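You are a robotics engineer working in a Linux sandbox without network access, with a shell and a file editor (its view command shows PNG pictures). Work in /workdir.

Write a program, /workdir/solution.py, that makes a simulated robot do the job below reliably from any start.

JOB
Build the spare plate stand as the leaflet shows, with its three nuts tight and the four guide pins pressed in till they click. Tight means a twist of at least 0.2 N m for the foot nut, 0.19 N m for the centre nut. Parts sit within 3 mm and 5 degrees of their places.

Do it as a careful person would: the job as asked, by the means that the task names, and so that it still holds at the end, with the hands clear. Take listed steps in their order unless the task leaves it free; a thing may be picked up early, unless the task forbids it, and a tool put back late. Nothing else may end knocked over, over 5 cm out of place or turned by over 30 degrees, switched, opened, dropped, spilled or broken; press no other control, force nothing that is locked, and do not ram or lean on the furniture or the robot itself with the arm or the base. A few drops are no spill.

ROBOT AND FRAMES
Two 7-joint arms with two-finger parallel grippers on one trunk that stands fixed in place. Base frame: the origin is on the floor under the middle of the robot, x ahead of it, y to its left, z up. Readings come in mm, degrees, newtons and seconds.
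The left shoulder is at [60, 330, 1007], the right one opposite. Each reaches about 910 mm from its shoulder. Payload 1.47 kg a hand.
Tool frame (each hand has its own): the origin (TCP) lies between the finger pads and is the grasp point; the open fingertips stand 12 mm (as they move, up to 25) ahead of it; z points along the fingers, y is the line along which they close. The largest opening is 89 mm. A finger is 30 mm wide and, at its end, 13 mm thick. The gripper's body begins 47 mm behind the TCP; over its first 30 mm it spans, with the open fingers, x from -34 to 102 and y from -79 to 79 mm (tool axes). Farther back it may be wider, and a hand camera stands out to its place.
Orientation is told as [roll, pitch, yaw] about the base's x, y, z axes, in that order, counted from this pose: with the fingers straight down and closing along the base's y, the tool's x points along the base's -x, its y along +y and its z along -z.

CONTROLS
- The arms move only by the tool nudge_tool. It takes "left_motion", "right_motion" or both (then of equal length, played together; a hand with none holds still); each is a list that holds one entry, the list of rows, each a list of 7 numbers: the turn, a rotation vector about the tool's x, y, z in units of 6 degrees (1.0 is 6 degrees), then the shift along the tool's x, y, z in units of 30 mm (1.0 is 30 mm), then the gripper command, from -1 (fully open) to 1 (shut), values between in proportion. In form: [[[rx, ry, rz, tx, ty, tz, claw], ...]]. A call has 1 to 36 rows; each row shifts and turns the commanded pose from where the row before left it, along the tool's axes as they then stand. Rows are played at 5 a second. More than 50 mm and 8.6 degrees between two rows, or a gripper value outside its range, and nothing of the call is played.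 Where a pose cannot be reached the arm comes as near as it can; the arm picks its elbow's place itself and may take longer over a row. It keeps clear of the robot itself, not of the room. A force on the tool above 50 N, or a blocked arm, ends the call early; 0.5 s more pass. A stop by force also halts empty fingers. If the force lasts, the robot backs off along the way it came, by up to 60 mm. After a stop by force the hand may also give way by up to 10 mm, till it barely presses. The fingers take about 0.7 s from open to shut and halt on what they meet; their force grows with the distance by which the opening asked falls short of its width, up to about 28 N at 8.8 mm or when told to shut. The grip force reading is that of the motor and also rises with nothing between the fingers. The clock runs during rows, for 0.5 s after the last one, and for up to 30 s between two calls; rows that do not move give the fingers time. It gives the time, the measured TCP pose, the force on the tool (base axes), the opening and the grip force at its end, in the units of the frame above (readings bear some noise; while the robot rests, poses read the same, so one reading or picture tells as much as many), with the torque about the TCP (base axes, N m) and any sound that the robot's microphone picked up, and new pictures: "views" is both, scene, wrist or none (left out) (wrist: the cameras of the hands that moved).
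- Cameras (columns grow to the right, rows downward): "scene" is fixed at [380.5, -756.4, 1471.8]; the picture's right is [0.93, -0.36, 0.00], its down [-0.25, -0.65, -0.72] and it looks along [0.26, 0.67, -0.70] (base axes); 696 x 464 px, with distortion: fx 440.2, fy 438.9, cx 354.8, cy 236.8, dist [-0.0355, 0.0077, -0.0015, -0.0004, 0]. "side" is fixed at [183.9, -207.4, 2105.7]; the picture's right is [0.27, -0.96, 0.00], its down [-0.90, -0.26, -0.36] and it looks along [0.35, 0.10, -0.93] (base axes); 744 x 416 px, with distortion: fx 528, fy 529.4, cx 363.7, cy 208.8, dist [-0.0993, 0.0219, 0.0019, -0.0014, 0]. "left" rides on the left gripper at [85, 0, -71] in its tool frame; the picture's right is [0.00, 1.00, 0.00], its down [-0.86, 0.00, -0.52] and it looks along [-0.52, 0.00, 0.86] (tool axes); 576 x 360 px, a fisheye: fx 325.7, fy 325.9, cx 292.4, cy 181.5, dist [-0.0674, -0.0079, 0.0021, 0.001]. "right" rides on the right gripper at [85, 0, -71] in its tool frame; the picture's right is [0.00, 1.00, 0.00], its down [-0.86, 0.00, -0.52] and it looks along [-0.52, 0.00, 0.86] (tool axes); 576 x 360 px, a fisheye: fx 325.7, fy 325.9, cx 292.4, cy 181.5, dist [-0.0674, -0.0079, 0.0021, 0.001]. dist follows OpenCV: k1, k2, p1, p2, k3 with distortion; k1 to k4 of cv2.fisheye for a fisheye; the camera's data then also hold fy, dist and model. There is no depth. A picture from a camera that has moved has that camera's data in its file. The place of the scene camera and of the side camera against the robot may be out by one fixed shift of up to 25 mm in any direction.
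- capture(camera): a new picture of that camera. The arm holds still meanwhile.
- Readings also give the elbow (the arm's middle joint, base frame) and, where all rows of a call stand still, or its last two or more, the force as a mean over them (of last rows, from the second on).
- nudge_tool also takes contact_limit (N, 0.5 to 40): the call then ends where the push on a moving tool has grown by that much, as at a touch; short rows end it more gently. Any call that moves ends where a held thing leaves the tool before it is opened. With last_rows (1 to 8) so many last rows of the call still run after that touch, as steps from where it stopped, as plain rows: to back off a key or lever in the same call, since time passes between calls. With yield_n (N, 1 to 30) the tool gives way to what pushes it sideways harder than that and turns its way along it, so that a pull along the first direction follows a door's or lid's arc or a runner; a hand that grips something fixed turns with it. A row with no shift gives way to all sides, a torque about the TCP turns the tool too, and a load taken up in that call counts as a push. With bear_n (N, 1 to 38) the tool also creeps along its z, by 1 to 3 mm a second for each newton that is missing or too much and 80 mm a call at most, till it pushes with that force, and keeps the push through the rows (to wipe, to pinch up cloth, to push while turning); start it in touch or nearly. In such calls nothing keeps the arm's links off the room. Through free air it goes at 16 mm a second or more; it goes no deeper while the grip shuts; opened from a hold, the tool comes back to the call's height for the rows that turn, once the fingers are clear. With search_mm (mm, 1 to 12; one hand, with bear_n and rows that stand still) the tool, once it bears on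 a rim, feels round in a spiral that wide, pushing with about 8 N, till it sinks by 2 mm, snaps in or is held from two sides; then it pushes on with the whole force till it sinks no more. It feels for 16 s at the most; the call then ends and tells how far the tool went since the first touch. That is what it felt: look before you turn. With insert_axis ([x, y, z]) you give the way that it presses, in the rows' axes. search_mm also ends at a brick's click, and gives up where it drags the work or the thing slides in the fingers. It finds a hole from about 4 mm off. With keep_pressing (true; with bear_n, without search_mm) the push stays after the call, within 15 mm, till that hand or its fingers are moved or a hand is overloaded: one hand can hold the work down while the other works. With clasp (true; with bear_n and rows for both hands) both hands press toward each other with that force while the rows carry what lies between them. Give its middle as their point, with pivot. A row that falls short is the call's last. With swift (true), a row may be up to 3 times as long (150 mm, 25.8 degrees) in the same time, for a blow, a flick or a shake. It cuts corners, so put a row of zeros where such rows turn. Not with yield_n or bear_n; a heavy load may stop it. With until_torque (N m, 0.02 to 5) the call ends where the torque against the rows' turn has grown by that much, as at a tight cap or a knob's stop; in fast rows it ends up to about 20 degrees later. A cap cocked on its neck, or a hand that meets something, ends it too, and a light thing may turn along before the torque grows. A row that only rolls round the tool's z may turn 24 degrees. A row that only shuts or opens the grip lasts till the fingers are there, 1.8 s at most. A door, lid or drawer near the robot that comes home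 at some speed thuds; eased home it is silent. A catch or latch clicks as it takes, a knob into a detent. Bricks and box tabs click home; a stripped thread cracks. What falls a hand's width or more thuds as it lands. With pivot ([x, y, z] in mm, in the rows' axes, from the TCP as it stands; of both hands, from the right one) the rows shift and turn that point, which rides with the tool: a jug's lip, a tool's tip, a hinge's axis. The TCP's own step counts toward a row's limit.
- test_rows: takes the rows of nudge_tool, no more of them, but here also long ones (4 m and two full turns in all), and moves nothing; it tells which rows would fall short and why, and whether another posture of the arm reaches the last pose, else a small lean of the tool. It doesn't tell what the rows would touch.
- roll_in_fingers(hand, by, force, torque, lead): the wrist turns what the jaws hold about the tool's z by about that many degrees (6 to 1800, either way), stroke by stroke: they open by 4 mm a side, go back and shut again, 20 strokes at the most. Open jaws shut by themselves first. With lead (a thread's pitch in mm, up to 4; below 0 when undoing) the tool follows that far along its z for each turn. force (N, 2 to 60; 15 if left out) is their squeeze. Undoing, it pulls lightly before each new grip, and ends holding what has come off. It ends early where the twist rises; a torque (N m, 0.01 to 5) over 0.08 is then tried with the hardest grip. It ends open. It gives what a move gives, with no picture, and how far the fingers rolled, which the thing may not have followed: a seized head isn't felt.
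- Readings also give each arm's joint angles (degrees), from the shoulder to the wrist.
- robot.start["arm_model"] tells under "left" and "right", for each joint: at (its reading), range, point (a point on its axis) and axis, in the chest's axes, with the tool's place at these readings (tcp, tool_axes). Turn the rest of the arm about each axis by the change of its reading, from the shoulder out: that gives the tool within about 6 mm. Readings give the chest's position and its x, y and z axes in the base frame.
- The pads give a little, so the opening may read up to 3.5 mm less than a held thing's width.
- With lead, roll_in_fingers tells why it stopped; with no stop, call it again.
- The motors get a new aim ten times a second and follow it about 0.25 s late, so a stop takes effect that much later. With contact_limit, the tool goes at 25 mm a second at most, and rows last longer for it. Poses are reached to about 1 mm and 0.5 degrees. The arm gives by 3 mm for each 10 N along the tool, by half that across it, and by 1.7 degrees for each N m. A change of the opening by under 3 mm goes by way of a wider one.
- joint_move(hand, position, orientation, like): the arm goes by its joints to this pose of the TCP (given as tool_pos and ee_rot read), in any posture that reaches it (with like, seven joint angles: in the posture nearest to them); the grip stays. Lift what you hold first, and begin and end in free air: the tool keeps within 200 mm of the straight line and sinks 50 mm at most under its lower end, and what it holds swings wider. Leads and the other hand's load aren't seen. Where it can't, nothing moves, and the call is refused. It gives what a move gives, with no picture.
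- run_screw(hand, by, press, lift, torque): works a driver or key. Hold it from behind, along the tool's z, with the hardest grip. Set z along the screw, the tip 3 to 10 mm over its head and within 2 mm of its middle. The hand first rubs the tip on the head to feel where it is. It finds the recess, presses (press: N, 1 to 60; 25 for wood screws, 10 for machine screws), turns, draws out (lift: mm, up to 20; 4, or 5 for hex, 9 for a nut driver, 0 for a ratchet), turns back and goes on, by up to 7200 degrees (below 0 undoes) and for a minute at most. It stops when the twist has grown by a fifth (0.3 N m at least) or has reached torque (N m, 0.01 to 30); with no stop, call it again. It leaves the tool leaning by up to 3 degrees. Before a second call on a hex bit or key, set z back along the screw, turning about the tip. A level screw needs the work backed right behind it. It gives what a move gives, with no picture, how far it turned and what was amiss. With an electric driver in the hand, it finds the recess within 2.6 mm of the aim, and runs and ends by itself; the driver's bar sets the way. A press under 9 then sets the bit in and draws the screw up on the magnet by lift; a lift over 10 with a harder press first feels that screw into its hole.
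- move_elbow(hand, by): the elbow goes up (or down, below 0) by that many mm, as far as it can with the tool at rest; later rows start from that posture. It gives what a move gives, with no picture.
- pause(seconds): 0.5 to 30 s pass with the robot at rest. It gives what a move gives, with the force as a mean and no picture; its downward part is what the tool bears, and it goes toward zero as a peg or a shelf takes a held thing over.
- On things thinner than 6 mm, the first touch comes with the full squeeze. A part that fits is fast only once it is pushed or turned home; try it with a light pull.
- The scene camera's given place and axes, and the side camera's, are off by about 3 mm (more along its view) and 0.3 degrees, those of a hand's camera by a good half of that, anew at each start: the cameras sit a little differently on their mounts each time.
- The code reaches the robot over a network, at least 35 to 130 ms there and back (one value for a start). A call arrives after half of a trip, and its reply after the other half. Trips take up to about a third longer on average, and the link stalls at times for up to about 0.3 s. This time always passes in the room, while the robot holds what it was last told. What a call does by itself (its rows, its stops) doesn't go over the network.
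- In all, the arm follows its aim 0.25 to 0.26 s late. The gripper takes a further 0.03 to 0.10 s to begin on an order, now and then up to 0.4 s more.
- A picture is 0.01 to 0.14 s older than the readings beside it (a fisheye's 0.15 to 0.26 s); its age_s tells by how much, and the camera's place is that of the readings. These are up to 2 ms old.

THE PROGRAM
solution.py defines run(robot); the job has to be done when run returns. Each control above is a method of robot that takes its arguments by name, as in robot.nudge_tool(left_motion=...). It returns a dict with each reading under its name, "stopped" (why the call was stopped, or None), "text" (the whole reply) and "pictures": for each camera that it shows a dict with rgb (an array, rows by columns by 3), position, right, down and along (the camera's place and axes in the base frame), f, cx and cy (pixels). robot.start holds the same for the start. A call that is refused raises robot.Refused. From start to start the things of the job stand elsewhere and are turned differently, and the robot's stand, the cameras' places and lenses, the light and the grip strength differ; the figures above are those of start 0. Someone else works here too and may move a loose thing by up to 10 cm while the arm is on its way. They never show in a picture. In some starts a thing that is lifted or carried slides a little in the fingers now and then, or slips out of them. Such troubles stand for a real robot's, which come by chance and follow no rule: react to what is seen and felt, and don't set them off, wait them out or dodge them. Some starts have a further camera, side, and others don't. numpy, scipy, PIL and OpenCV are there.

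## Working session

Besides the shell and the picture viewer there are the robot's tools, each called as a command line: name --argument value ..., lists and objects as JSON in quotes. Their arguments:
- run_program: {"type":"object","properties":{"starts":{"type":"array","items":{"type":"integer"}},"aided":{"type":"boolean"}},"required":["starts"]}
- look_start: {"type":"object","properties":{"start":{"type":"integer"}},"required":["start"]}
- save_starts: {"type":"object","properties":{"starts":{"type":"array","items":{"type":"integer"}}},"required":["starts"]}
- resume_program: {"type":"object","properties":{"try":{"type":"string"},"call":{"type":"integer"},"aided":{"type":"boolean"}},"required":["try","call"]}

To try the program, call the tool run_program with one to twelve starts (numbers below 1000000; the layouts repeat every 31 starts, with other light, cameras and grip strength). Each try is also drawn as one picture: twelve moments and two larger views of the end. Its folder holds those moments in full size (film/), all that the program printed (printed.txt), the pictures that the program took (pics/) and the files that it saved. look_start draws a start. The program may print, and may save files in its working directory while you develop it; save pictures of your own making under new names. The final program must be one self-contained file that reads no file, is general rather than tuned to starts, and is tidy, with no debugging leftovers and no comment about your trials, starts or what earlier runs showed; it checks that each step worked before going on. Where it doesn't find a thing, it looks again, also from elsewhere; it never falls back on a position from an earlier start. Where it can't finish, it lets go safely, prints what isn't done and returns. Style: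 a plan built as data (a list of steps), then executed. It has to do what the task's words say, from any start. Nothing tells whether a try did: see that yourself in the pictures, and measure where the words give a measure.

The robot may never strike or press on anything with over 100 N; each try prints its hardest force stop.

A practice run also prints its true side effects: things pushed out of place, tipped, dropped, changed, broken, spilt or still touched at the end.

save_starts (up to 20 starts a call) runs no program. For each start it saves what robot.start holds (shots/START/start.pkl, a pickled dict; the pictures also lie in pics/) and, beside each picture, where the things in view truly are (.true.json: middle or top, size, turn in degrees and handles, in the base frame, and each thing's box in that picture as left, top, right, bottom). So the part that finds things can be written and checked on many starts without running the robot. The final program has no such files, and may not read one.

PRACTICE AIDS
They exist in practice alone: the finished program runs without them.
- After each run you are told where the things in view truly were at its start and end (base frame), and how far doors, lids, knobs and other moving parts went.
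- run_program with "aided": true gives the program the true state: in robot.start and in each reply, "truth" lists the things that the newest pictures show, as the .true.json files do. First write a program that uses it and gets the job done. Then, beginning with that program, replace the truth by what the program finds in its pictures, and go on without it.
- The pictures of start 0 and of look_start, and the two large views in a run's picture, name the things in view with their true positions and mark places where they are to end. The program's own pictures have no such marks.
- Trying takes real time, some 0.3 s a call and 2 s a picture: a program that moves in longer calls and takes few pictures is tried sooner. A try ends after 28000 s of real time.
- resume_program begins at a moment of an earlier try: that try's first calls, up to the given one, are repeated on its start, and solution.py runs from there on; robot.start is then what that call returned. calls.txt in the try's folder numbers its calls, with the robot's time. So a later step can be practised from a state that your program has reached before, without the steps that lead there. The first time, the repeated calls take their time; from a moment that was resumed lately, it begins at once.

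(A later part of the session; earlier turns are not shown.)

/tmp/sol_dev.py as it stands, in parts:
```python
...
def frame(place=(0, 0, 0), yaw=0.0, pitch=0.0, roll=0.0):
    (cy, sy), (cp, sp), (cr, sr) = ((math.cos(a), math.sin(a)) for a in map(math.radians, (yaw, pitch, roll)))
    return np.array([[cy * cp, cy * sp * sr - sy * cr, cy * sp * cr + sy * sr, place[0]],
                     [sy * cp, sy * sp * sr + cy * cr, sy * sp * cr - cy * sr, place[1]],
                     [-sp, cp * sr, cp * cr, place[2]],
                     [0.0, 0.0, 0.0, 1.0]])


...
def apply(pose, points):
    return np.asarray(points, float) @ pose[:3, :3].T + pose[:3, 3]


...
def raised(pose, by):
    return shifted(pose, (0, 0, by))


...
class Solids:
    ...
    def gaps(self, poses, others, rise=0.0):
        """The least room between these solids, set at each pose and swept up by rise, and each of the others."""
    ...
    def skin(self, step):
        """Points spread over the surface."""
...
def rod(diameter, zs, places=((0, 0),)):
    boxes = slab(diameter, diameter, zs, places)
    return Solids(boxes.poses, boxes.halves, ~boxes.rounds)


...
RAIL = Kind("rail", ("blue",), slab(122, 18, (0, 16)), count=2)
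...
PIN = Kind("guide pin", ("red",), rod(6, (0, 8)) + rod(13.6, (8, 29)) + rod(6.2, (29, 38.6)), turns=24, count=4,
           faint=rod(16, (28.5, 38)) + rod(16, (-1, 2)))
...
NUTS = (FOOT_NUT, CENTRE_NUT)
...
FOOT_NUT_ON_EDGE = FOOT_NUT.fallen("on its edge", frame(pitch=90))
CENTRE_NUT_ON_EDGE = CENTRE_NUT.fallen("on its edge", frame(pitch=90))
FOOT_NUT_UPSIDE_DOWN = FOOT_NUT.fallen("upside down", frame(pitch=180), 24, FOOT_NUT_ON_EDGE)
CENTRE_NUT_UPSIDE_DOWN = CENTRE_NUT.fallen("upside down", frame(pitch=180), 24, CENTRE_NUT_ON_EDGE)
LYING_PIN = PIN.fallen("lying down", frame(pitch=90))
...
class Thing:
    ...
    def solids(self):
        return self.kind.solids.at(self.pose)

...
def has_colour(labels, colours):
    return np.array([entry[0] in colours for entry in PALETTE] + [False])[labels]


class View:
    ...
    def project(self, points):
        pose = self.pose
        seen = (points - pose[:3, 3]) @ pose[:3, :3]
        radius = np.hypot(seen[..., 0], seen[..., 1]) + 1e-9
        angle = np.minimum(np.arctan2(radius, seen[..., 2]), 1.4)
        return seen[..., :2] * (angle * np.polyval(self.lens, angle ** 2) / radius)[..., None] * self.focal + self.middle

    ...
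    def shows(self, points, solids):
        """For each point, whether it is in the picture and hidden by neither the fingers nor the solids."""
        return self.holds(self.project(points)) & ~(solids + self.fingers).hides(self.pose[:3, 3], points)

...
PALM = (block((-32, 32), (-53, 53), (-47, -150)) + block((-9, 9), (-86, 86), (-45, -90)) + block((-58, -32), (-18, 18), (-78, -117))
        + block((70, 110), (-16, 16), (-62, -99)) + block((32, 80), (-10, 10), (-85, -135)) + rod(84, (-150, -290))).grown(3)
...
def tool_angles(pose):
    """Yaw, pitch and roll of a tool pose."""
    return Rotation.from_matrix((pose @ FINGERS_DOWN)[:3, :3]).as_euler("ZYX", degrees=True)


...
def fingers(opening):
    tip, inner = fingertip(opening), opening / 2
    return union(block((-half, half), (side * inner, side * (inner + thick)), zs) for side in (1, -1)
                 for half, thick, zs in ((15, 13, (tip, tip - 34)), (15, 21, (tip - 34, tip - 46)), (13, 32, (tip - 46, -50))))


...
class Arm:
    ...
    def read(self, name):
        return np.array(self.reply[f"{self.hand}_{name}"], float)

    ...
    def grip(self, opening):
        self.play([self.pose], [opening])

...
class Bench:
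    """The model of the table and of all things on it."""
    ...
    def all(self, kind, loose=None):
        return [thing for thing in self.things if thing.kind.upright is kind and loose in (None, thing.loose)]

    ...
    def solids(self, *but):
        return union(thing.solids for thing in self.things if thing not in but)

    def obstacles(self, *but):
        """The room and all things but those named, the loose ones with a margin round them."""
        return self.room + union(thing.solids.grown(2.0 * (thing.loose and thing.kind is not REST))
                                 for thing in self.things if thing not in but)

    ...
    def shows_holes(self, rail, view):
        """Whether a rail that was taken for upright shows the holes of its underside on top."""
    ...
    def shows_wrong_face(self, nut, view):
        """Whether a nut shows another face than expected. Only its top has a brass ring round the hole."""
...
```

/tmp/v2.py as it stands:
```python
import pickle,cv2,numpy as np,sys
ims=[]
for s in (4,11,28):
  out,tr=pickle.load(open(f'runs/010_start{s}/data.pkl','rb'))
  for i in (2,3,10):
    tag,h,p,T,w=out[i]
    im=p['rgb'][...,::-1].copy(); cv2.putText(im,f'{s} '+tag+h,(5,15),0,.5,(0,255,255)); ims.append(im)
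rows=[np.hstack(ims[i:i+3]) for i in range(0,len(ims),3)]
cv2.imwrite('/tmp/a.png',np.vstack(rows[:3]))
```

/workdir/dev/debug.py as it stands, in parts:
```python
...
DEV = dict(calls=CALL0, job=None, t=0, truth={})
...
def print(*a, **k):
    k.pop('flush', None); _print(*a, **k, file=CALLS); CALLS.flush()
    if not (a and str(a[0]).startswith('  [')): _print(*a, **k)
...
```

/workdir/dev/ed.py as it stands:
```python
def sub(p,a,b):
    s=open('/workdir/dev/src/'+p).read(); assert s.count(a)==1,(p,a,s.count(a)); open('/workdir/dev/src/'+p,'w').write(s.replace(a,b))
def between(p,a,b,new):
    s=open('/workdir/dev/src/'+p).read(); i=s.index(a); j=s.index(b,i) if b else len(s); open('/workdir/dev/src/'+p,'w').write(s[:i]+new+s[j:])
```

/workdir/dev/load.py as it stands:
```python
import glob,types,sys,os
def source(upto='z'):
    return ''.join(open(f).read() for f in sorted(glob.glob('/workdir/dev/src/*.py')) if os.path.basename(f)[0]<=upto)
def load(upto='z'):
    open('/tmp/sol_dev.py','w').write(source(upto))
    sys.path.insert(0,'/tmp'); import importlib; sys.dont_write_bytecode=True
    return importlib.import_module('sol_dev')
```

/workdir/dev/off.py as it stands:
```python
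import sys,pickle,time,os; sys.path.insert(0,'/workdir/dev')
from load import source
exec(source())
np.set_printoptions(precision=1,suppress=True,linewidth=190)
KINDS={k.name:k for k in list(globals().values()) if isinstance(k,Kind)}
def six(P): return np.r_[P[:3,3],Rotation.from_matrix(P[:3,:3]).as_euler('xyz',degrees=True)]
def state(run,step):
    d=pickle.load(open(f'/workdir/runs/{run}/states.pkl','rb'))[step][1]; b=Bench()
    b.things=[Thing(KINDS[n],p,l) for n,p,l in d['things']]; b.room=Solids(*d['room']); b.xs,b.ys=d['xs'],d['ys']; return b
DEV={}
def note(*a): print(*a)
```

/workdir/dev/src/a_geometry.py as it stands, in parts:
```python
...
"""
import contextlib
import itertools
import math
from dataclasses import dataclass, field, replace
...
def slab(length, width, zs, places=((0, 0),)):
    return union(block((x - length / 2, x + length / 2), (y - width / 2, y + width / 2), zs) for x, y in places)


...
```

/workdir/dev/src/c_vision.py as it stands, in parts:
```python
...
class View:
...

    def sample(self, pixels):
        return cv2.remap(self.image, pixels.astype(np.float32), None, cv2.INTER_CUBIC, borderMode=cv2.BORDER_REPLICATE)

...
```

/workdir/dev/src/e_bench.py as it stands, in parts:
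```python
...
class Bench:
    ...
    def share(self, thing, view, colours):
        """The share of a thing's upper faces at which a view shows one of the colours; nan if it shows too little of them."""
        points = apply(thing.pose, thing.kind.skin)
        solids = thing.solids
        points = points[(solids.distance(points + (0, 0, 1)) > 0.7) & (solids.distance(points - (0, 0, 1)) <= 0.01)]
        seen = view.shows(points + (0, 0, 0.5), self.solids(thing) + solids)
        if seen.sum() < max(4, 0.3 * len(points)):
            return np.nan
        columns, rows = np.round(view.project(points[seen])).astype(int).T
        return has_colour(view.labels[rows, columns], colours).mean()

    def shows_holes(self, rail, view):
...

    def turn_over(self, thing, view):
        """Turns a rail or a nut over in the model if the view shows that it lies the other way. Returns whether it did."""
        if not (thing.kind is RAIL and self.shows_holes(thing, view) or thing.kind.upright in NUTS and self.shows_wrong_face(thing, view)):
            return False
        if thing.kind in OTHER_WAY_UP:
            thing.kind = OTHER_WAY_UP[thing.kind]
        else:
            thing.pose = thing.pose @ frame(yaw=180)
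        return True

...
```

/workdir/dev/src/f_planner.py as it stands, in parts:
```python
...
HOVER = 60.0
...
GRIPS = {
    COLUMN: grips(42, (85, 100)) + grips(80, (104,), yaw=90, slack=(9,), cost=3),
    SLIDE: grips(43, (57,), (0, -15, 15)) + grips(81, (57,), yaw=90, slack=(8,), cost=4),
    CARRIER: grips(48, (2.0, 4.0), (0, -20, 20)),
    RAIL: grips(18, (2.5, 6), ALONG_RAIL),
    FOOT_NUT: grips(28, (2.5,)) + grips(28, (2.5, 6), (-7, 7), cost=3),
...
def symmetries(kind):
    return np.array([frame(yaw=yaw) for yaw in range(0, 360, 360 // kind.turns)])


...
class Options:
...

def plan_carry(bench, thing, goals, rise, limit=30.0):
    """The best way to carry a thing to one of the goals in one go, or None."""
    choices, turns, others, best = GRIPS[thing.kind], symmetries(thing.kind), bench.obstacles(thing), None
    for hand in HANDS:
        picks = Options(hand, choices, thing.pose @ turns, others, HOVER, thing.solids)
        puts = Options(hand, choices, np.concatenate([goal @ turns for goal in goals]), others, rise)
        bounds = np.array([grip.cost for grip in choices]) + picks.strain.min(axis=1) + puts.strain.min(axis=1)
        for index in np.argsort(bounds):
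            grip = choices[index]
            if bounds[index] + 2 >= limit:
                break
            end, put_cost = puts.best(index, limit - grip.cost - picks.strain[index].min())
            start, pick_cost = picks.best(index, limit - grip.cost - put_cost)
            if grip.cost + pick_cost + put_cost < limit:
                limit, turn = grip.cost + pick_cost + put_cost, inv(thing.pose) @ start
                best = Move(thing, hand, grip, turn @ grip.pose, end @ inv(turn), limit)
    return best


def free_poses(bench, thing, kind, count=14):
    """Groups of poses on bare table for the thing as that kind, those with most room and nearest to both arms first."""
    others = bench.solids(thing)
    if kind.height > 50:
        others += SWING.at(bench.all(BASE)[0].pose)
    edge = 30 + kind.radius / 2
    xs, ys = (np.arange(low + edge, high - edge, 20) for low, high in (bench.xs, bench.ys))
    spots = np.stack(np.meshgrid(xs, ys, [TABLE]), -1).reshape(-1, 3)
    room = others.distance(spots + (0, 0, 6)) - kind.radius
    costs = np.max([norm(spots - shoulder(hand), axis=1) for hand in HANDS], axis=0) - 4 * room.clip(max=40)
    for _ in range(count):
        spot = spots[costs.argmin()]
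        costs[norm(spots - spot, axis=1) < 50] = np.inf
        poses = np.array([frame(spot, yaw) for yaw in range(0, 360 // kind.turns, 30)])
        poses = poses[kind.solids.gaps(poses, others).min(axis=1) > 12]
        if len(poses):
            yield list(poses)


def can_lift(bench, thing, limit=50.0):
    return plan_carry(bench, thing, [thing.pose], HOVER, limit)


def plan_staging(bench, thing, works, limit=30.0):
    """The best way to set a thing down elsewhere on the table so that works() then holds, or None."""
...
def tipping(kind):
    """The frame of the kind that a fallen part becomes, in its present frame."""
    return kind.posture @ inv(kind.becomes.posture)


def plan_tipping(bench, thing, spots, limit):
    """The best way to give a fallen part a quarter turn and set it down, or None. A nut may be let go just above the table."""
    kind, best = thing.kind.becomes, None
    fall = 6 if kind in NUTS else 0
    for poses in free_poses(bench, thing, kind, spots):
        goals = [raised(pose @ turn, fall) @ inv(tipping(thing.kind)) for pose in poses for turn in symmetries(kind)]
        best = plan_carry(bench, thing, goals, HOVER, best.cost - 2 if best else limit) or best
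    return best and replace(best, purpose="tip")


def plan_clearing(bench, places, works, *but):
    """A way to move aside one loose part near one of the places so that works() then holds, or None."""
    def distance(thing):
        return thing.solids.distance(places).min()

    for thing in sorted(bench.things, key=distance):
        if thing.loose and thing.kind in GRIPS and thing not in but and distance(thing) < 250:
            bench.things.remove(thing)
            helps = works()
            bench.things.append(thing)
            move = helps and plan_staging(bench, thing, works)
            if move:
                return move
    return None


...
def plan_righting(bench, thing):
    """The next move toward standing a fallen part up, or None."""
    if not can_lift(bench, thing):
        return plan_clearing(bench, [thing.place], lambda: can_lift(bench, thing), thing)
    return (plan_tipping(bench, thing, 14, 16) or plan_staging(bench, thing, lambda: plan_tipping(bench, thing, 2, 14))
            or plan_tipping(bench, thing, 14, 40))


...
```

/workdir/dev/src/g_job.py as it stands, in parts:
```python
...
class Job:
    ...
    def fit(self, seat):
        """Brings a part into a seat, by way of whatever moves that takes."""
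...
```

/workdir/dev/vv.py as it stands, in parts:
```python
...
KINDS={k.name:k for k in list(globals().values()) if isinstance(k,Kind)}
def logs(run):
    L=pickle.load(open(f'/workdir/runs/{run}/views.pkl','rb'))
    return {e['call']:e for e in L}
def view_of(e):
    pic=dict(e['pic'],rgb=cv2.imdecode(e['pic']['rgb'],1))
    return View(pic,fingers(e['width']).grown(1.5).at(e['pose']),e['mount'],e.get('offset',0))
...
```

```bash
cd /workdir; cat dev/v3.py; cat dev/v2.py; cat dev/f3.py; sed -n '/^24[0-9] /,/^27[2-9] /p' runs/029_start20/trace.txt | sed 's/F\[.*w\([0-9]\)/w\1/' | cut -c1-200
```

```text
# v3.py NAME RUN:call ... : zoom on things of that true name
import sys,os; A=sys.argv[1:]; sys.argv=sys.argv[:1]
exec(open('/workdir/dev/vv.py').read())
ims=[]; R=int(os.environ.get('R',40))
for a in A[1:]:
    run,c=a.split(':'); L=logs(run); e=L[min(L,key=lambda k:abs(k-int(c)))]; v=view_of(e); rgb=cv2.imdecode(e['pic']['rgb'],1)[...,::-1]
    for t in e['truth']:
        if t['name']==A[0] and v.holds(v.project(np.array(t['centre'],float))):
            x,y=v.project(np.array(t['centre'],float)); im=cv2.resize(cv2.getRectSubPix(np.ascontiguousarray(rgb),(2*R,2*R),(float(x),float(y))),(320,320),interpolation=cv2.INTER_CUBIC)
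            cv2.putText(im,f"{run[-7:]} {e['call']} tilt {t['tilt']} z {t['centre'][2]}",(5,18),0,.55,(0,255,255)); ims.append(im)
while len(ims)%4: ims.append(ims[0]*0)
cv2.imwrite('/tmp/a.png',np.vstack([np.hstack(ims[i:i+4]) for i in range(0,len(ims),4)]))
# v2.py RUN call... : pictures with model things (from the NEXT log entry) drawn in
import sys; A=sys.argv[1:]; sys.argv=sys.argv[:1]
exec(open('/workdir/dev/vv.py').read())
L=logs(A[0]); calls=sorted(L); ims=[]
for c in A[1:]:
    c=int(c); e=L[c]; v=view_of(e); nxt=[L[k] for k in calls if k>c][:4][-1] if c<calls[-1] else e
    im=cv2.resize(cv2.imdecode(e['pic']['rgb'],1)[...,::-1],None,fx=1.15,fy=1.15)
    for n,p,l,ld in nxt['things']:
        k=KINDS[n]
        pts=outline(k,p,v,Solids())[0]
        if len(pts):
            for x,y in v.project(apply(p,pts))*1.15: cv2.circle(im,(int(x),int(y)),0,(0,255,255) if l else (255,0,255),-1)
    cv2.putText(im,f"{c} {e['by']}",(5,18),0,.6,(0,0,255)); ims.append(im)
    print(c,[(t['name'],t['centre'],t['yaw'],t['tilt']) for t in e['truth'] or [] if t['tilt']>5 and t['name']!='leaflet'])
while len(ims)%2: ims.append(ims[0]*0)
cv2.imwrite('/tmp/a.png',np.vstack([np.hstack(ims[i:i+2]) for i in range(0,len(ims),2)]))
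# replay every 'examine' of the logged runs against the truth:  f3.py PART REGEX
import sys,glob,re
part=int(sys.argv[1]); pat=sys.argv[2]; only=[int(a) for a in sys.argv[3:]]; sys.argv=sys.argv[:1]
exec(open('/workdir/dev/vv.py').read())
N={'column':'stand column','slide':'stand slide','carrier':'nest carrier','rail':'nest rail','foot nut':'foot nut','centre nut':'centre nut','guide pin':'guide pin'}
cases=[]
for run in sorted(r.split('/')[-1] for r in glob.glob('/workdir/runs/0*')):
    if not re.match(pat,run): continue
    L=logs(run); d=pickle.load(open(f'/workdir/runs/{run}/states.pkl','rb')); d=d[max(k for k in d if k!='end')][1]; seen=set()
    for m in re.finditer(r"\[(\d+) \d+\] discover examine 3 \['([a-z ]+)'\]",open(f'/workdir/runs/{run}/trace.txt').read()):
        c=int(m[1]); es=[L[k] for k in sorted(L) if k<=c][-3:]
        known=[p[:3,3] for n,p,l,ld in es[-1]['things'] if n.startswith(m[2])]
        tr={tuple(t['centre']):t for e in es for t in e['truth'] or [] if t['name']==N[m[2]] and all(norm((t['centre']-k)[:2])>12 for k in known)}
        key=(m[2],tuple(np.round(np.array(list(tr)).ravel()/5)),tuple(np.round(es[1]['pose'][:2,3]/30)))
        if key in seen or only and c not in only: continue
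        seen.add(key); cases.append((run,c,m[2],es,list(tr.values()),d))
def bench_at(es,d):
    b=Bench(); b.room=Solids(*d['room']); b.xs,b.ys=d['xs'],d['ys']; b.things=[Thing(KINDS[n],p,l) for n,p,l,ld in es[-1]['things']]; return b
if part>=0:
  for run,c,name,es,tr,d in cases[part::2] if not only else cases:
    b=bench_at(es,d); views=[view_of(e) for e in es]; P=views[1].pose; around=P[:3,3]+P[:3,2]*290; t0=time.process_time()
    f=b.discover(views,[KINDS[name]],around,enough=1.9)
    out=[]
    for t in f:
        mid=apply(t.pose@t.kind.posture,(0,0,t.kind.upright.height/2)); err=min([norm(mid-x['centre']) for x in tr] or [999])
        out.append(f"{'ok ' if err<4 else 'BAD'} {t.kind.name} {six(t.pose).round(0)} err {err:.1f}")
    print(run,c,name,[(x['centre'],x['tilt']) for x in tr],out or 'NONE','%.0fs'%(time.process_time()-t0),flush=True)
240 575.1 pause l {'seconds': 0.5} [422.1, -4.3, 768.0] [0.4, 0.1, 145.4] w60.1 0.1 J[33, 23, 10]  
  [241 575] fit still_there fit guide pin lying down [ 432.01   -2.89  740.      0.      0.   -169.82] change [-0.2   0.11  0.    0.    0.    0.1 ] sup 0.93
242 576.5 nudge l1  [422.5, -4.7, 765.2] [-0.1, -0.1, 145.0] w60.1 0.0 J[33, 24, 10]  
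243 577.8 nudge l1  [422.3, -4.9, 765.1] [-0.1, 0.0, 144.9] w13.8 27.8 J[33, 24, 10]  
244 579.0 nudge l1  [422.4, -4.8, 765.2] [-0.1, 0.0, 145.0] w59.3 0.0 J[33, 24, 10]  
245 580.0 nudge l2  [422.8, -6.4, 795.0] [-0.1, 0.0, 145.0] w59.3 0.1 J[33, 20, 10]  
   after twist [([433.0, -3.0, 747.0], 100.0, 90), ([629.0, -349.0, 759.0], 63.0, 0), ([610.0, -428.0, 759.0], 118.0, 0), ([457.0, -451.0, 759.0], -145.0, 0)]
246 583.2 nudge l13  [456.2, 6.5, 940.4] [-0.1, 12.1, -161.9] w88.7 0.0 J[34, 6, 10]  
247 584.3 pause l {'seconds': 0.5} [456.3, 6.5, 940.4] [-0.1, 12.1, -161.8] w88.7 0.2 J[34, 6, 10]  
249 587.2 nudge l10  [404.4, 21.5, 938.5] [-0.1, 31.3, 138.1] w88.7 0.1 J[45, -15, -3]  
250 588.3 pause l {'seconds': 0.5} [404.6, 21.4, 938.5] [-0.1, 31.3, 138.1] w88.7 0.0 J[45, -15, -3]  
252 591.2 nudge l10  [427.9, -28.1, 939.7] [0.4, 11.9, 78.2] w88.7 0.0 J[59, 6, -20]  
253 592.2 pause l {'seconds': 0.5} [427.6, -28.2, 939.4] [0.4, 11.9, 78.3] w88.7 0.1 J[59, 6, -20]  
  [254 592] discover examine 3 ['guide pin'] -> guide pin lying down [427.  -8. 740.   0.   0. -35.] cpu 3.21
  [254 592] plan tip left guide pin lying down [427.14  -7.98 740.     0.     0.   -34.87] lean -25.0 cost 4.4 goal [440.8   13.29 759.3 ] cpu 3.69
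255 603.0 nudge l15  [434.6, -13.0, 831.5] [0.1, -24.9, 145.1] w25.4 0.1 J[60, 39, -25]  
256 604.1 pause l {'seconds': 0.5} [434.4, -12.9, 831.5] [0.1, -24.9, 145.1] w25.4 0.1 J[60, 39, -25]  
  [257 604] fit still_there fit guide pin lying down [426.81  -8.01 740.     0.     0.   -34.95] change [-0.33 -0.03  0.    0.    0.   -0.08] sup 0.73
  [257 604] fit still_there fit guide pin lying down [425.13  -6.87 740.     0.     0.   -35.29] change [-2.01  1.1   0.    0.    0.   -0.43] sup 0.73
258 606.2 nudge l3 {'contact_limit': 8} [432.7, -14.8, 800.1] [0.1, -24.9, 145.1] w25.4 0.0 J[60, 41, -24]  
259 607.8 nudge l2 {'contact_limit': 8} [434.6, -12.9, 775.0] [0.1, -24.9, 145.1] w25.4 0.0 J[59, 44, -23]  
260 608.9 pause l {'seconds': 0.5} [434.7, -12.9, 775.1] [0.1, -24.9, 145.1] w25.4 0.2 J[59, 44, -23]  
  [261 609] fit still_there fit guide pin lying down [426.59  -7.83 740.     0.     0.   -35.19] change [-0.22  0.18  0.    0.    0.   -0.24] sup 0.83
  [261 609] fit still_there fit guide pin lying down [426.44  -7.75 740.     0.     0.   -35.74] change [-0.38  0.26  0.    0.    0.   -0.79] sup 0.85
262 610.0 nudge l1  [433.4, -12.1, 770.9] [-0.4, -25.1, 144.8] w25.4 0.1 J[60, 44, -23]  
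263 611.0 nudge l1  [433.4, -12.0, 770.8] [-0.4, -25.1, 144.8] w13.7 27.9 J[60, 44, -23]  
264 612.1 pause l {'seconds': 0.5} [433.5, -12.0, 770.9] [-0.4, -25.1, 144.8] w13.7 28.5 J[60, 44, -23]  
  [265 612] fit carry_out take guide pin lying down [426.63  -6.89 740.03   0.36  -0.07 -35.39] change [-0.42  0.29  0.03 -0.04 -0.06 -0.02] sup 0.68
266 613.6 nudge l3  [433.8, -12.5, 796.5] [-0.4, -25.0, 144.8] w13.7 27.8 J[61, 42, -25]  
267 618.0 nudge l19  [426.1, -12.7, 813.6] [0.2, 64.7, -119.8] w13.7 27.7 J[110, 71, -62]  
268 619.5 move_ l {'by': 150} [425.7, -13.0, 813.5] [0.2, 64.6, -120.0] w13.7 28.3 J[82, 49, -23]  ['left hand out of reach, approached as far as the arm can: row 1']
269 620.6 pause l {'seconds': 0.5} [426.0, -12.4, 813.6] [0.1, 64.6, -120.0] w13.7 27.8 J[82, 49, -23]  
  [270 621] load guide pin lying down change [-0.19  0.08  0.63 -0.01  1.6  -0.03] sup 0.95 mid [438.31   8.66 805.35]
271 622.9 nudge l2 {'contact_limit': 8} [424.3, -14.3, 789.7] [-0.1, 63.4, -120.2] w13.7 28.2 J[82, 51, -22]  
272 624.0 nudge l1 {'contact_limit': 8} [425.6, -12.6, 775.8] [0.0, 63.1, -119.6] w13.7 27.9 J[81, 53, -22]  
```

```bash
cd /workdir; OMP_NUM_THREADS=1 R=45 python dev/v3.py 'guide pin' 029_start20:241 029_start20:251 029_start20:257 029_start20:261 029_start20:265 029_start20:270 029_start14:142 029_start14:146; cat dev/vv.py | head -30
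```

```text
UPTO='g'; exec(open('/workdir/dev/vt.py').read().split('def fingers')[0])
exec('names='+open('/workdir/dev/vt.py').read().split('\nnames=')[1])
KINDS={k.name:k for k in list(globals().values()) if isinstance(k,Kind)}
def logs(run):
    L=pickle.load(open(f'/workdir/runs/{run}/views.pkl','rb'))
    return {e['call']:e for e in L}
def view_of(e):
    pic=dict(e['pic'],rgb=cv2.imdecode(e['pic']['rgb'],1))
    return View(pic,fingers(e['width']).grown(1.5).at(e['pose']),e['mount'],e.get('offset',0))
def others_of(e,kind,P):
    return union(KINDS[n].solids.at(p) for n,p,l,ld in e['things'] if not (n==kind.name and norm(p[:3,3]-P[:3,3])<12) and not ld)
def six(P): return np.r_[P[:3,3],Rotation.from_matrix(P[:3,:3]).as_euler('xyz',degrees=True)]
if __name__=='__main__' and len(sys.argv)>2:
    L=logs(sys.argv[1]); ims=[]
    for c in sys.argv[2:]:
        e=L[int(c)]; v=view_of(e)
        full=cv2.imdecode(e['pic']['rgb'],1)[...,::-1]; full=cv2.copyMakeBorder(cv2.resize(full,(420,262)),0,158,0,0,0); cv2.putText(full,c+' '+e['by'],(5,290),0,.6,(255,255,255)); ims.append(full)
        for n,p0,P,s,who in e.get('fits',[])[:3]:
            im=overlay(v,KINDS[n],P,420,others_of(e,KINDS[n],P)); cv2.putText(im,f'{c} {who} {s:.2f}',(5,18),0,.6,(0,255,255)); ims.append(im)
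    sheet(ims,4)
```

View /tmp/a.png

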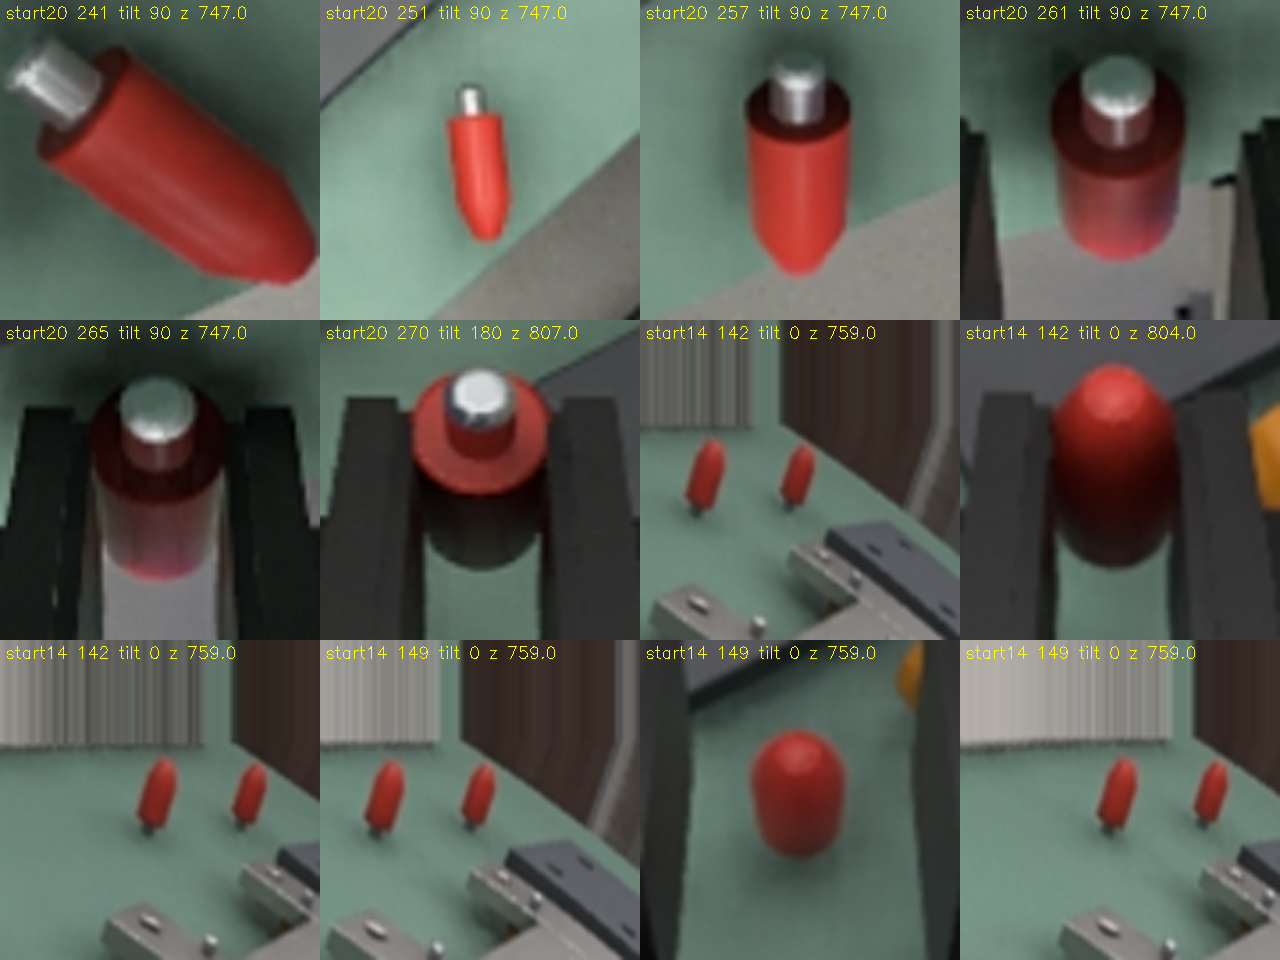

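```bash
cd /workdir; cp -r dev/src dev/src_bak6; cat > /tmp/e.py <<'E'
exec(open('dev/ed.py').read())
sub('e_bench', '''    def turn_over(self, thing, view):
        """Turns a rail or a nut over in the model if the view shows that it lies the other way. Returns whether it did."""
        if not (thing.kind is RAIL and self.shows_holes(thing, view) or thing.kind.upright in NUTS and self.shows_wrong_face(thing, view)):
            return False
''', '''    def shows_wrong_end(self, pin, view):
        """Whether a lying pin shows more red at its metal peg than at its nose. A hidden end counts as half red."""
        pose, reds = pin.pose @ pin.kind.posture, []
        for heights in ((1, 4), (PIN.height - 5, PIN.height - 2)):
            points = apply(pose, rod(3, heights).skin(1))
            toward_eye = view.pose[:3, 3] - points
            seen = view.shows(points + 9 * toward_eye / norm(toward_eye, axis=1, keepdims=True), self.solids())
            reds.append(view.has_colour(points, PIN.colours).mean() if seen.all() else 0.5)
        DEV["reds"] = reds
        return reds[0] > reds[1] + 0.25

    def turn_over(self, thing, view):
        """Turns a part over in the model if the view shows that it lies the other way. Returns whether it did."""
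        test = self.shows_wrong_face if thing.kind.upright in NUTS else {RAIL: self.shows_holes, LYING_PIN: self.shows_wrong_end}.get(thing.kind)
        if not (test and test(thing, view)):
            return False
''')
sub('e_bench', '''        if seen.sum() < max(4, 0.3 * len(points)):
            return np.nan
        columns, rows = np.round(view.project(points[seen])).astype(int).T
        return has_colour(view.labels[rows, columns], colours).mean()
''', '''        return view.has_colour(points[seen], colours).mean() if seen.sum() >= max(4, 0.3 * len(points)) else np.nan
''')
sub('c_vision', '''    def sample(self, pixels):''', '''    def has_colour(self, points, colours):
        columns, rows = np.round(self.project(points)).astype(int).T
        return has_colour(self.labels[rows, columns], colours)

    def sample(self, pixels):''')
E
cat dev/ed.py; python /tmp/e.py
cat > dev/r2.py <<'E'
import sys,glob,re; sys.argv=sys.argv[:1]
exec(open('/workdir/dev/vv.py').read()); DEV={}
ims=[]
for run in sorted(r.split('/')[-1] for r in glob.glob('/workdir/runs/02[2-9]*')):
    try: L=logs(run)
    except Exception: continue
    for c,e in L.items():
        for n,p0,P,s,who in e.get('fits',[])[:1]:
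            if n=='guide pin lying down' and who=='fit':
                b=Bench(); b.things=[Thing(KINDS[n_],p,l) for n_,p,l,ld in e['things'] if n_ in KINDS]
                t=min((t for t in b.things if t.kind is LYING_PIN),key=lambda t:norm(t.place-P[:3,3])); t.pose=P; v=view_of(e)
                w=b.shows_wrong_end(t,v); r=DEV['reds']; t.pose=P@frame(yaw=180); t.pose=b.fit(t,[v],1.2)[0]; w2=b.shows_wrong_end(t,v)
                print(run,c,'%.2f'%s,w,np.round(r,2),'| flipped',w2,np.round(DEV['reds'],2))
E
OMP_NUM_THREADS=1 python dev/r2.py
```

```text
def sub(p,a,b):
    s=open('/workdir/dev/src/'+p).read(); assert s.count(a)==1,(p,a,s.count(a)); open('/workdir/dev/src/'+p,'w').write(s.replace(a,b))
def between(p,a,b,new):
    s=open('/workdir/dev/src/'+p).read(); i=s.index(a); j=s.index(b,i) if b else len(s); open('/workdir/dev/src/'+p,'w').write(s[:i]+new+s[j:])Traceback (most recent call last):
  File "/tmp/e.py", line 2, in <module>
    sub('e_bench', '''    def turn_over(self, thing, view):
    ~~~^^^^^^^^^^^^^^^^^^^^^^^^^^^^^^^^^^^^^^^^^^^^^^^^^^^^
            """Turns a rail or a nut over in the model if the view shows that it lies the other way. Returns whether it did."""
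            ^^^^^^^^^^^^^^^^^^^^^^^^^^^^^^^^^^^^^^^^^^^^^^^^^^^^^^^^^^^^^^^^^^^^^^^^^^^^^^^^^^^^^^^^^^^^^^^^^^^^^^^^^^^^^^^^^^^
    ...<17 lines>...
                return False
                ^^^^^^^^^^^^
    ''')
    ^^^^
  File "<string>", line 2, in sub
FileNotFoundError: [Errno 2] No such file or directory: '/workdir/dev/src/e_bench'
Traceback (most recent call last):
  File "/workdir/dev/r2.py", line 12, in <module>
    w=b.shows_wrong_end(t,v); r=DEV['reds']; t.pose=P@frame(yaw=180); t.pose=b.fit(t,[v],1.2)[0]; w2=b.shows_wrong_end(t,v)
      ^^^^^^^^^^^^^^^^^
AttributeError: 'Bench' object has no attribute 'shows_wrong_end'. Did you mean: 'shows_wrong_face'?
```

```bash
cd /workdir; sed -i "s/sub('e_bench'/sub('e_bench.py'/; s/sub('c_vision'/sub('c_vision.py'/" /tmp/e.py; python /tmp/e.py; OMP_NUM_THREADS=1 python dev/r2.py
```

```text
Traceback (most recent call last):
  File "/workdir/dev/r2.py", line 12, in <module>
    w=b.shows_wrong_end(t,v); r=DEV['reds']; t.pose=P@frame(yaw=180); t.pose=b.fit(t,[v],1.2)[0]; w2=b.shows_wrong_end(t,v)
  File "/tmp/sol_dev.py", line 949, in shows_wrong_end
    DEV["reds"] = reds
    ^^^
NameError: name 'DEV' is not defined
```

```bash
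cd /workdir; cat > /tmp/t.py <<'E'
exec(open('/workdir/dev/off.py').read())
b=state('029_start14','end')
for t in b.things: print(t.kind.name, six(t.pose))
print(b.xs,b.ys)
table=b.room
for kind in (FOOT_NUT_UPSIDE_DOWN,CENTRE_NUT_UPSIDE_DOWN,FOOT_NUT_ON_EDGE,CENTRE_NUT_ON_EDGE,LYING_PIN):
    t=Thing(kind,frame((600,0,740)))
    fall=6 if kind.becomes in NUTS else 0
    ok=[]
    for g in GRIPS[kind]:
        def room(P): return (PALM+fingers(g.opening)+fingers(g.width+1)).gaps(P[None],table).min()
        a=room(t.pose@g.pose)
        res=[]
        for turn in symmetries(kind)[:1]:
            goal=raised(frame((600,0,740)),fall)@inv(tipping(kind))
            P=goal@turn@g.pose; res.append((room(P),tool_angles(P)[1:]))
        if a>-1 and res[0][0]>-3: print(kind.name,tool_angles(g.pose).round(0),g.pose[:3,3],'op',g.opening,'cost %.1f'%g.cost,'pick %.1f put %.1f'%(a,res[0][0]),res[0][1]) if g.opening-g.width>10 else 0
E
OMP_NUM_THREADS=1 python /tmp/t.py
```

```text
leaflet [ 786.9 -366.4  740.     0.     0.    88.6]
leaflet's board [ 786.9 -366.4  740.     0.     0.   -91.4]
base [530.2 -74.5 740.    0.    0.   89.9]
carrier [ 494.8 -323.8  751.7    0.     0.1   95. ]
slide [574.5 202.1 740.    0.    0.  108. ]
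parts holder [ 530.5 -479.2  740.     0.     0.     0. ]
rail [679.5 339.4 740.    0.    0.  177.9]
rail [431.4 143.4 740.    0.    0.  105.5]
foot nut on its edge [443.2  -8.2 740.   -0.    0.    0.3]
foot nut [791.8 196.3 740.    0.    0.    0. ]
guide pin [ 608.1 -467.5  740.     0.     0.     0. ]
guide pin [ 612.4 -377.4  740.     0.     0.     0. ]
guide pin [ 456.6 -538.9  740.     0.     0.     0. ]
centre nut upside down [523.3 102.2 740.    0.    0.    0. ]
guide pin [438.8  29.3 740.    0.    0.  -30. ]
column lying flat [ 742.3  -41.8  740.     0.2   -0.1 -120.8]
(np.float64(406.0), np.float64(900.0)) (np.float64(-624.0), np.float64(404.0))
foot nut upside down [ 0. 55.  0.] [15.4  0.  29. ] op 40 cost 5.0 pick 2.5 put 0.0 [-35.   0.]
centre nut upside down [ 0. 55.  0.] [15.5  0.  29.1] op 38 cost 5.0 pick 2.5 put -0.7 [-35.   0.]
foot nut on its edge [ 0. 55.  0.] [19.4  0.  29. ] op 40 cost 5.1 pick 2.5 put 4.5 [-35.   0.]
foot nut on its edge [180. -25.   0.] [14.6 -0.  31.4] op 40 cost 2.0 pick 2.6 put 4.5 [65. -0.]
foot nut on its edge [180. -32.   0.] [15.8 -0.  31.5] op 40 cost 3.1 pick 2.6 put 3.9 [58. -0.]
foot nut on its edge [180. -39.   0.] [17.  -0.  31.2] op 40 cost 4.5 pick 2.6 put 3.7 [51. -0.]
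centre nut on its edge [ 0. 55.  0.] [19.5  0.  29.1] op 38 cost 5.1 pick 2.5 put 2.7 [-35.   0.]
centre nut on its edge [180. -25.   0.] [14.6 -0.  31.5] op 38 cost 2.0 pick 2.6 put 2.7 [65. -0.]
centre nut on its edge [180. -32.   0.] [15.9 -0.  31.6] op 38 cost 3.1 pick 2.6 put 2.1 [58. -0.]
centre nut on its edge [180. -39.   0.] [17.1 -0.  31.4] op 38 cost 4.5 pick 2.6 put 1.9 [51. -0.]
guide pin lying down [ 0. 55.  0.] [ 8.8  0.  28.8] op 26 cost 4.8 pick 2.0 put -1.2 [-35.   0.]
guide pin lying down [ 0. 65.  0.] [ 9.9  0.  26.3] op 26 cost 6.8 pick 2.0 put -0.0 [-25.   0.]
guide pin lying down [ 0. 55.  0.] [13.8  0.  28.8] op 26 cost 5.0 pick 2.0 put 3.8 [-35.   0.]
guide pin lying down [ 0. 65.  0.] [14.9  0.  26.3] op 26 cost 6.9 pick 0.5 put 5.0 [-25.   0.]
guide pin lying down [180. -25.   0.] [ 3.8 -0.  31.2] op 26 cost 1.7 pick 2.0 put -1.2 [65. -0.]
guide pin lying down [180. -32.   0.] [ 5.  -0.  31.4] op 26 cost 2.8 pick 2.0 put -1.8 [58. -0.]
guide pin lying down [180. -39.   0.] [ 6.3 -0.  31.1] op 26 cost 4.2 pick 2.0 put -2.0 [51. -0.]
guide pin lying down [180. -25.   0.] [ 8.8 -0.  31.2] op 26 cost 1.9 pick 2.0 put 3.8 [65. -0.]
guide pin lying down [180. -32.   0.] [10.  -0.  31.4] op 26 cost 3.0 pick 2.0 put 3.2 [58. -0.]
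guide pin lying down [180. -39.   0.] [11.3 -0.  31.1] op 26 cost 4.3 pick 2.0 put 3.0 [51. -0.]<sys>:0: UserWarning: Gimbal lock detected. Setting third angle to zero since it is not possible to uniquely determine all angles.
```

```bash
cd /workdir; cat > /tmp/e.py <<'E'
exec(open('dev/ed.py').read())
F='f_planner.py'
sub(F,'''def plan_carry(bench, thing, goals, rise, limit=30.0):
    """The best way to carry a thing to one of the goals in one go, or None."""
    choices, turns, others, best = GRIPS[thing.kind], symmetries(thing.kind), bench.obstacles(thing), None
''','''def plan_carry(bench, thing, goals, rise, limit=30.0, choices=None):
    """The best way to carry a thing to one of the goals in one go, or None."""
    choices, turns, others, best = choices or GRIPS[thing.kind], symmetries(thing.kind), bench.obstacles(thing), None
''')
sub(F,'''    room = others.distance(spots + (0, 0, 6)) - kind.radius
''','''    room = np.minimum(others.distance(spots + (0, 0, 6)) - kind.radius, spots[:, 0] - xs[0])
''')
between(F,'def plan_tipping','def plan_clearing','''def tipped(kind, pose):
    """The pose of a fallen part that is set down as the kind it becomes at that pose. A nut is let go just above the table."""
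    return raised(pose, 6 if kind.upright in NUTS else 0) @ inv(tipping(kind))


@functools.cache
def tipping_grips(kind):
    """The grips with which the hand clears the table both before and after a quarter turn."""
    table, ends = slab(2000, 2000, (-100, 0)), (frame()[None], tipped(kind, frame()) @ symmetries(kind))
    return [grip for grip in GRIPS[kind]
            if all((PALM + fingers(grip.width + 1)).gaps(poses @ grip.pose, table).max() > 0.6 for poses in ends)]


def plan_tipping(bench, thing, limit):
    """The best way to give a fallen part a quarter turn and set it down, or None."""
    kind, choices, best = thing.kind, tipping_grips(thing.kind), None
    for poses in free_poses(bench, thing, kind.becomes) if can_lift(bench, thing, limit, choices) else ():
        goals = [tipped(kind, pose @ turn) for pose in poses for turn in symmetries(kind.becomes)]
        best = plan_carry(bench, thing, goals, HOVER, best.cost - 2 if best else limit, choices) or best
    return best and replace(best, purpose="tip")


''')
sub(F,'''def can_lift(bench, thing, limit=50.0):
    return plan_carry(bench, thing, [thing.pose], HOVER, limit)
''','''def can_lift(bench, thing, limit=50.0, choices=None):
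    return plan_carry(bench, thing, [thing.pose], HOVER, limit, choices)
''')
sub(F,'''    return (plan_tipping(bench, thing, 14, 16) or plan_staging(bench, thing, lambda: plan_tipping(bench, thing, 2, 14))
            or plan_tipping(bench, thing, 14, 40))
''','''    return (plan_tipping(bench, thing, 16) or plan_staging(bench, thing, lambda: plan_tipping(bench, thing, 14))
            or plan_tipping(bench, thing, 40))
''')
sub('a_geometry.py','import contextlib\n','import contextlib\nimport functools\n')
E
python /tmp/e.py
cat > /tmp/t.py <<'E'
exec(open('/workdir/dev/off.py').read())
b=state('029_start14','end')
for k in GRIPS:
    if k.becomes:
        t0=time.process_time(); g=tipping_grips(k); print(k.name,len(GRIPS[k]),len(g),'%.1fs'%(time.process_time()-t0),sorted({int(tool_angles(x.pose)[1].round()) for x in g}))
for t in list(b.things):
    if t.kind.becomes:
        t0=time.process_time(); m=plan_righting(b,t)
        print(t.kind.name, m and (m.purpose,m.hand,tool_angles(m.grip.pose).round(),m.grip.pose[:3,3],round(m.cost,1),six(m.goal)),'%.1fs'%(time.process_time()-t0))
E
OMP_NUM_THREADS=1 python /tmp/t.py 2>&1 | grep -v Gimbal &
sed -i 's/; DEV={}/; import sol_dev as _s/' dev/r2.py; head -12 dev/vt.py; cat dev/load.py; wait
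```

```text
import sys; sys.path.insert(0,'/workdir/dev')
from load import load; load(globals().get('UPTO','c'))
from sol_dev import *
import pickle,time
np.set_printoptions(precision=2,suppress=True,linewidth=170)
def fingers(w): return union(block((-16,16),(s*w/2,s*(w/2+15)),(-25,15))+block((-16,16),(s*w/2,s*(w/2+32)),(-50,-15)) for s in(1,-1))
names={'stand base':BASE,'stand column':COLUMN,'stand slide':SLIDE,'nest carrier':CARRIER,'nest rail':RAIL,'foot nut':FOOT_NUT,'centre nut':CENTRE_NUT,'guide pin':PIN,'parts holder':HOLDER,'wooden rest':REST,'leaflet':LEAFLET}
def tpose(t): return frame(t['centre'][:2]+[t['foot_top_z'][0]],t['yaw'])
def overlay(v,kind,P,size=420,others=None,dots=True):
    px=v.project(apply(P,kind.skin)); lo,hi=px.min(0)-8,px.max(0)+8; c=(lo+hi)/2; sc=min(size/(hi-lo).max(),10)
    M=np.array([[sc,0,size/2-sc*c[0]],[0,sc,size/2-sc*c[1]]])
    im=cv2.warpAffine(np.clip((v.image**2-4),0,255).astype(np.uint8)[...,::-1],M,(size,size),flags=cv2.INTER_CUBIC).copy()
import glob,types,sys,os
def source(upto='z'):
    return ''.join(open(f).read() for f in sorted(glob.glob('/workdir/dev/src/*.py')) if os.path.basename(f)[0]<=upto)
def load(upto='z'):
    open('/tmp/sol_dev.py','w').write(source(upto))
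    sys.path.insert(0,'/tmp'); import importlib; sys.dont_write_bytecode=True
    return importlib.import_module('sol_dev')
column lying flat 136 46 0.3s [-39, -32, -25, -18, -10, 0, 25, 32, 39, 46, 55, 65]
slide lying flat 102 25 0.2s [-39, -32, -25, -18, -10, 0, 32, 39, 46, 55, 65]
slide on its edge 136 50 0.3s [-55, -46, -39, -32, -25, -18, -10, 0, 32, 39, 46, 55, 65]
foot nut on its edge 612 10 1.3s [-39, -32, -25, 55, 65]
centre nut on its edge 612 10 1.3s [-39, -32, -25, 55, 65]
foot nut upside down 102 10 0.4s [-39, -32, -25, 55, 65]
centre nut upside down 102 10 0.4s [-39, -32, -25, 55, 65]
guide pin lying down 476 23 1.1s [-39, -32, -25, -18, 46, 55, 65]
rail on its end 204 32 0.5s [-65, -55, -46, -39, -32, -25, 55, 65]
rail on its side 340 176 0.8s [-39, -32, -25, -18, -10, 0, 10, 18, 25, 32, 39, 46, 55, 65]
rail upside down 340 176 0.7s [-39, -32, -25, -18, -10, 0, 10, 18, 25, 32, 39, 46, 55, 65]
foot nut on its edge ('stage', 'left', array([90.,  0.,  0.]), array([ 0. ,  0. , 41.2]), np.float64(2.3), array([503.5, 173.5, 740. ,   0. ,   0. , 120. ])) 7.2s
centre nut upside down ('tip', 'right', array([  0., -39.,   0.]), array([-13.1,   0. ,  31.4]), np.float64(6.0), array([528.2,  89.8, 758.8, -90. , -45. ,  60. ])) 1.9s
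column lying flat ('tip', 'right', array([ 0., 25.,  0.]), array([24.6,  0. , 28.3]), np.float64(2.8), array([ 786.9,  -16.8,  809.1, -180. ,  -87. ,  150. ])) 0.4s
```

```bash
cd /workdir; sed -i 's/; import sol_dev as _s/; import sol_dev as _s; DEV=_s.DEV={}/' dev/r2.py; OMP_NUM_THREADS=1 python dev/r2.py 2>&1 | grep -v Gimbal
```

```text
026_start19 855 0.82 False [0. 1.] | flipped True [1. 0.]
026_start19 859 0.68 False [0. 1.] | flipped True [1. 0.]
026_start19 874 0.86 False [0. 1.] | flipped True [1. 0.]
026_start19 878 0.94 False [0.5 1. ] | flipped True [1.  0.5]
026_start19 882 0.91 False [0.5 1. ] | flipped True [1.  0.5]
028_start18 778 0.92 False [0.5 1. ] | flipped True [1.  0.5]
028_start18 782 0.98 False [0.5 1. ] | flipped True [1.  0.5]
028_start20 619 0.94 False [0.5 1. ] | flipped True [1.  0.5]
028_start20 623 0.94 False [0.5 1. ] | flipped True [1.  0.5]
029_start14 113 0.31 False [0. 0.] | flipped False [0. 0.]
029_start14 129 0.96 False [0.5 1. ] | flipped True [1.  0.5]
029_start14 133 0.94 False [0.5 1. ] | flipped True [1.  0.5]
029_start20 237 0.90 False [0. 1.] | flipped True [1. 0.]
029_start20 241 0.93 False [0.  0.5] | flipped True [0.5 0. ]
029_start20 257 0.73 True [0.5 0. ] | flipped False [0.  0.5]
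029_start20 261 0.83 True [0.5 0. ] | flipped False [0.  0.5]
```

```bash
cd /workdir; sed -i '/DEV\["reds"\]/d' dev/src/e_bench.py; python dev/mk.py quiet skip=5,7,12
```

```text
(no output)
```

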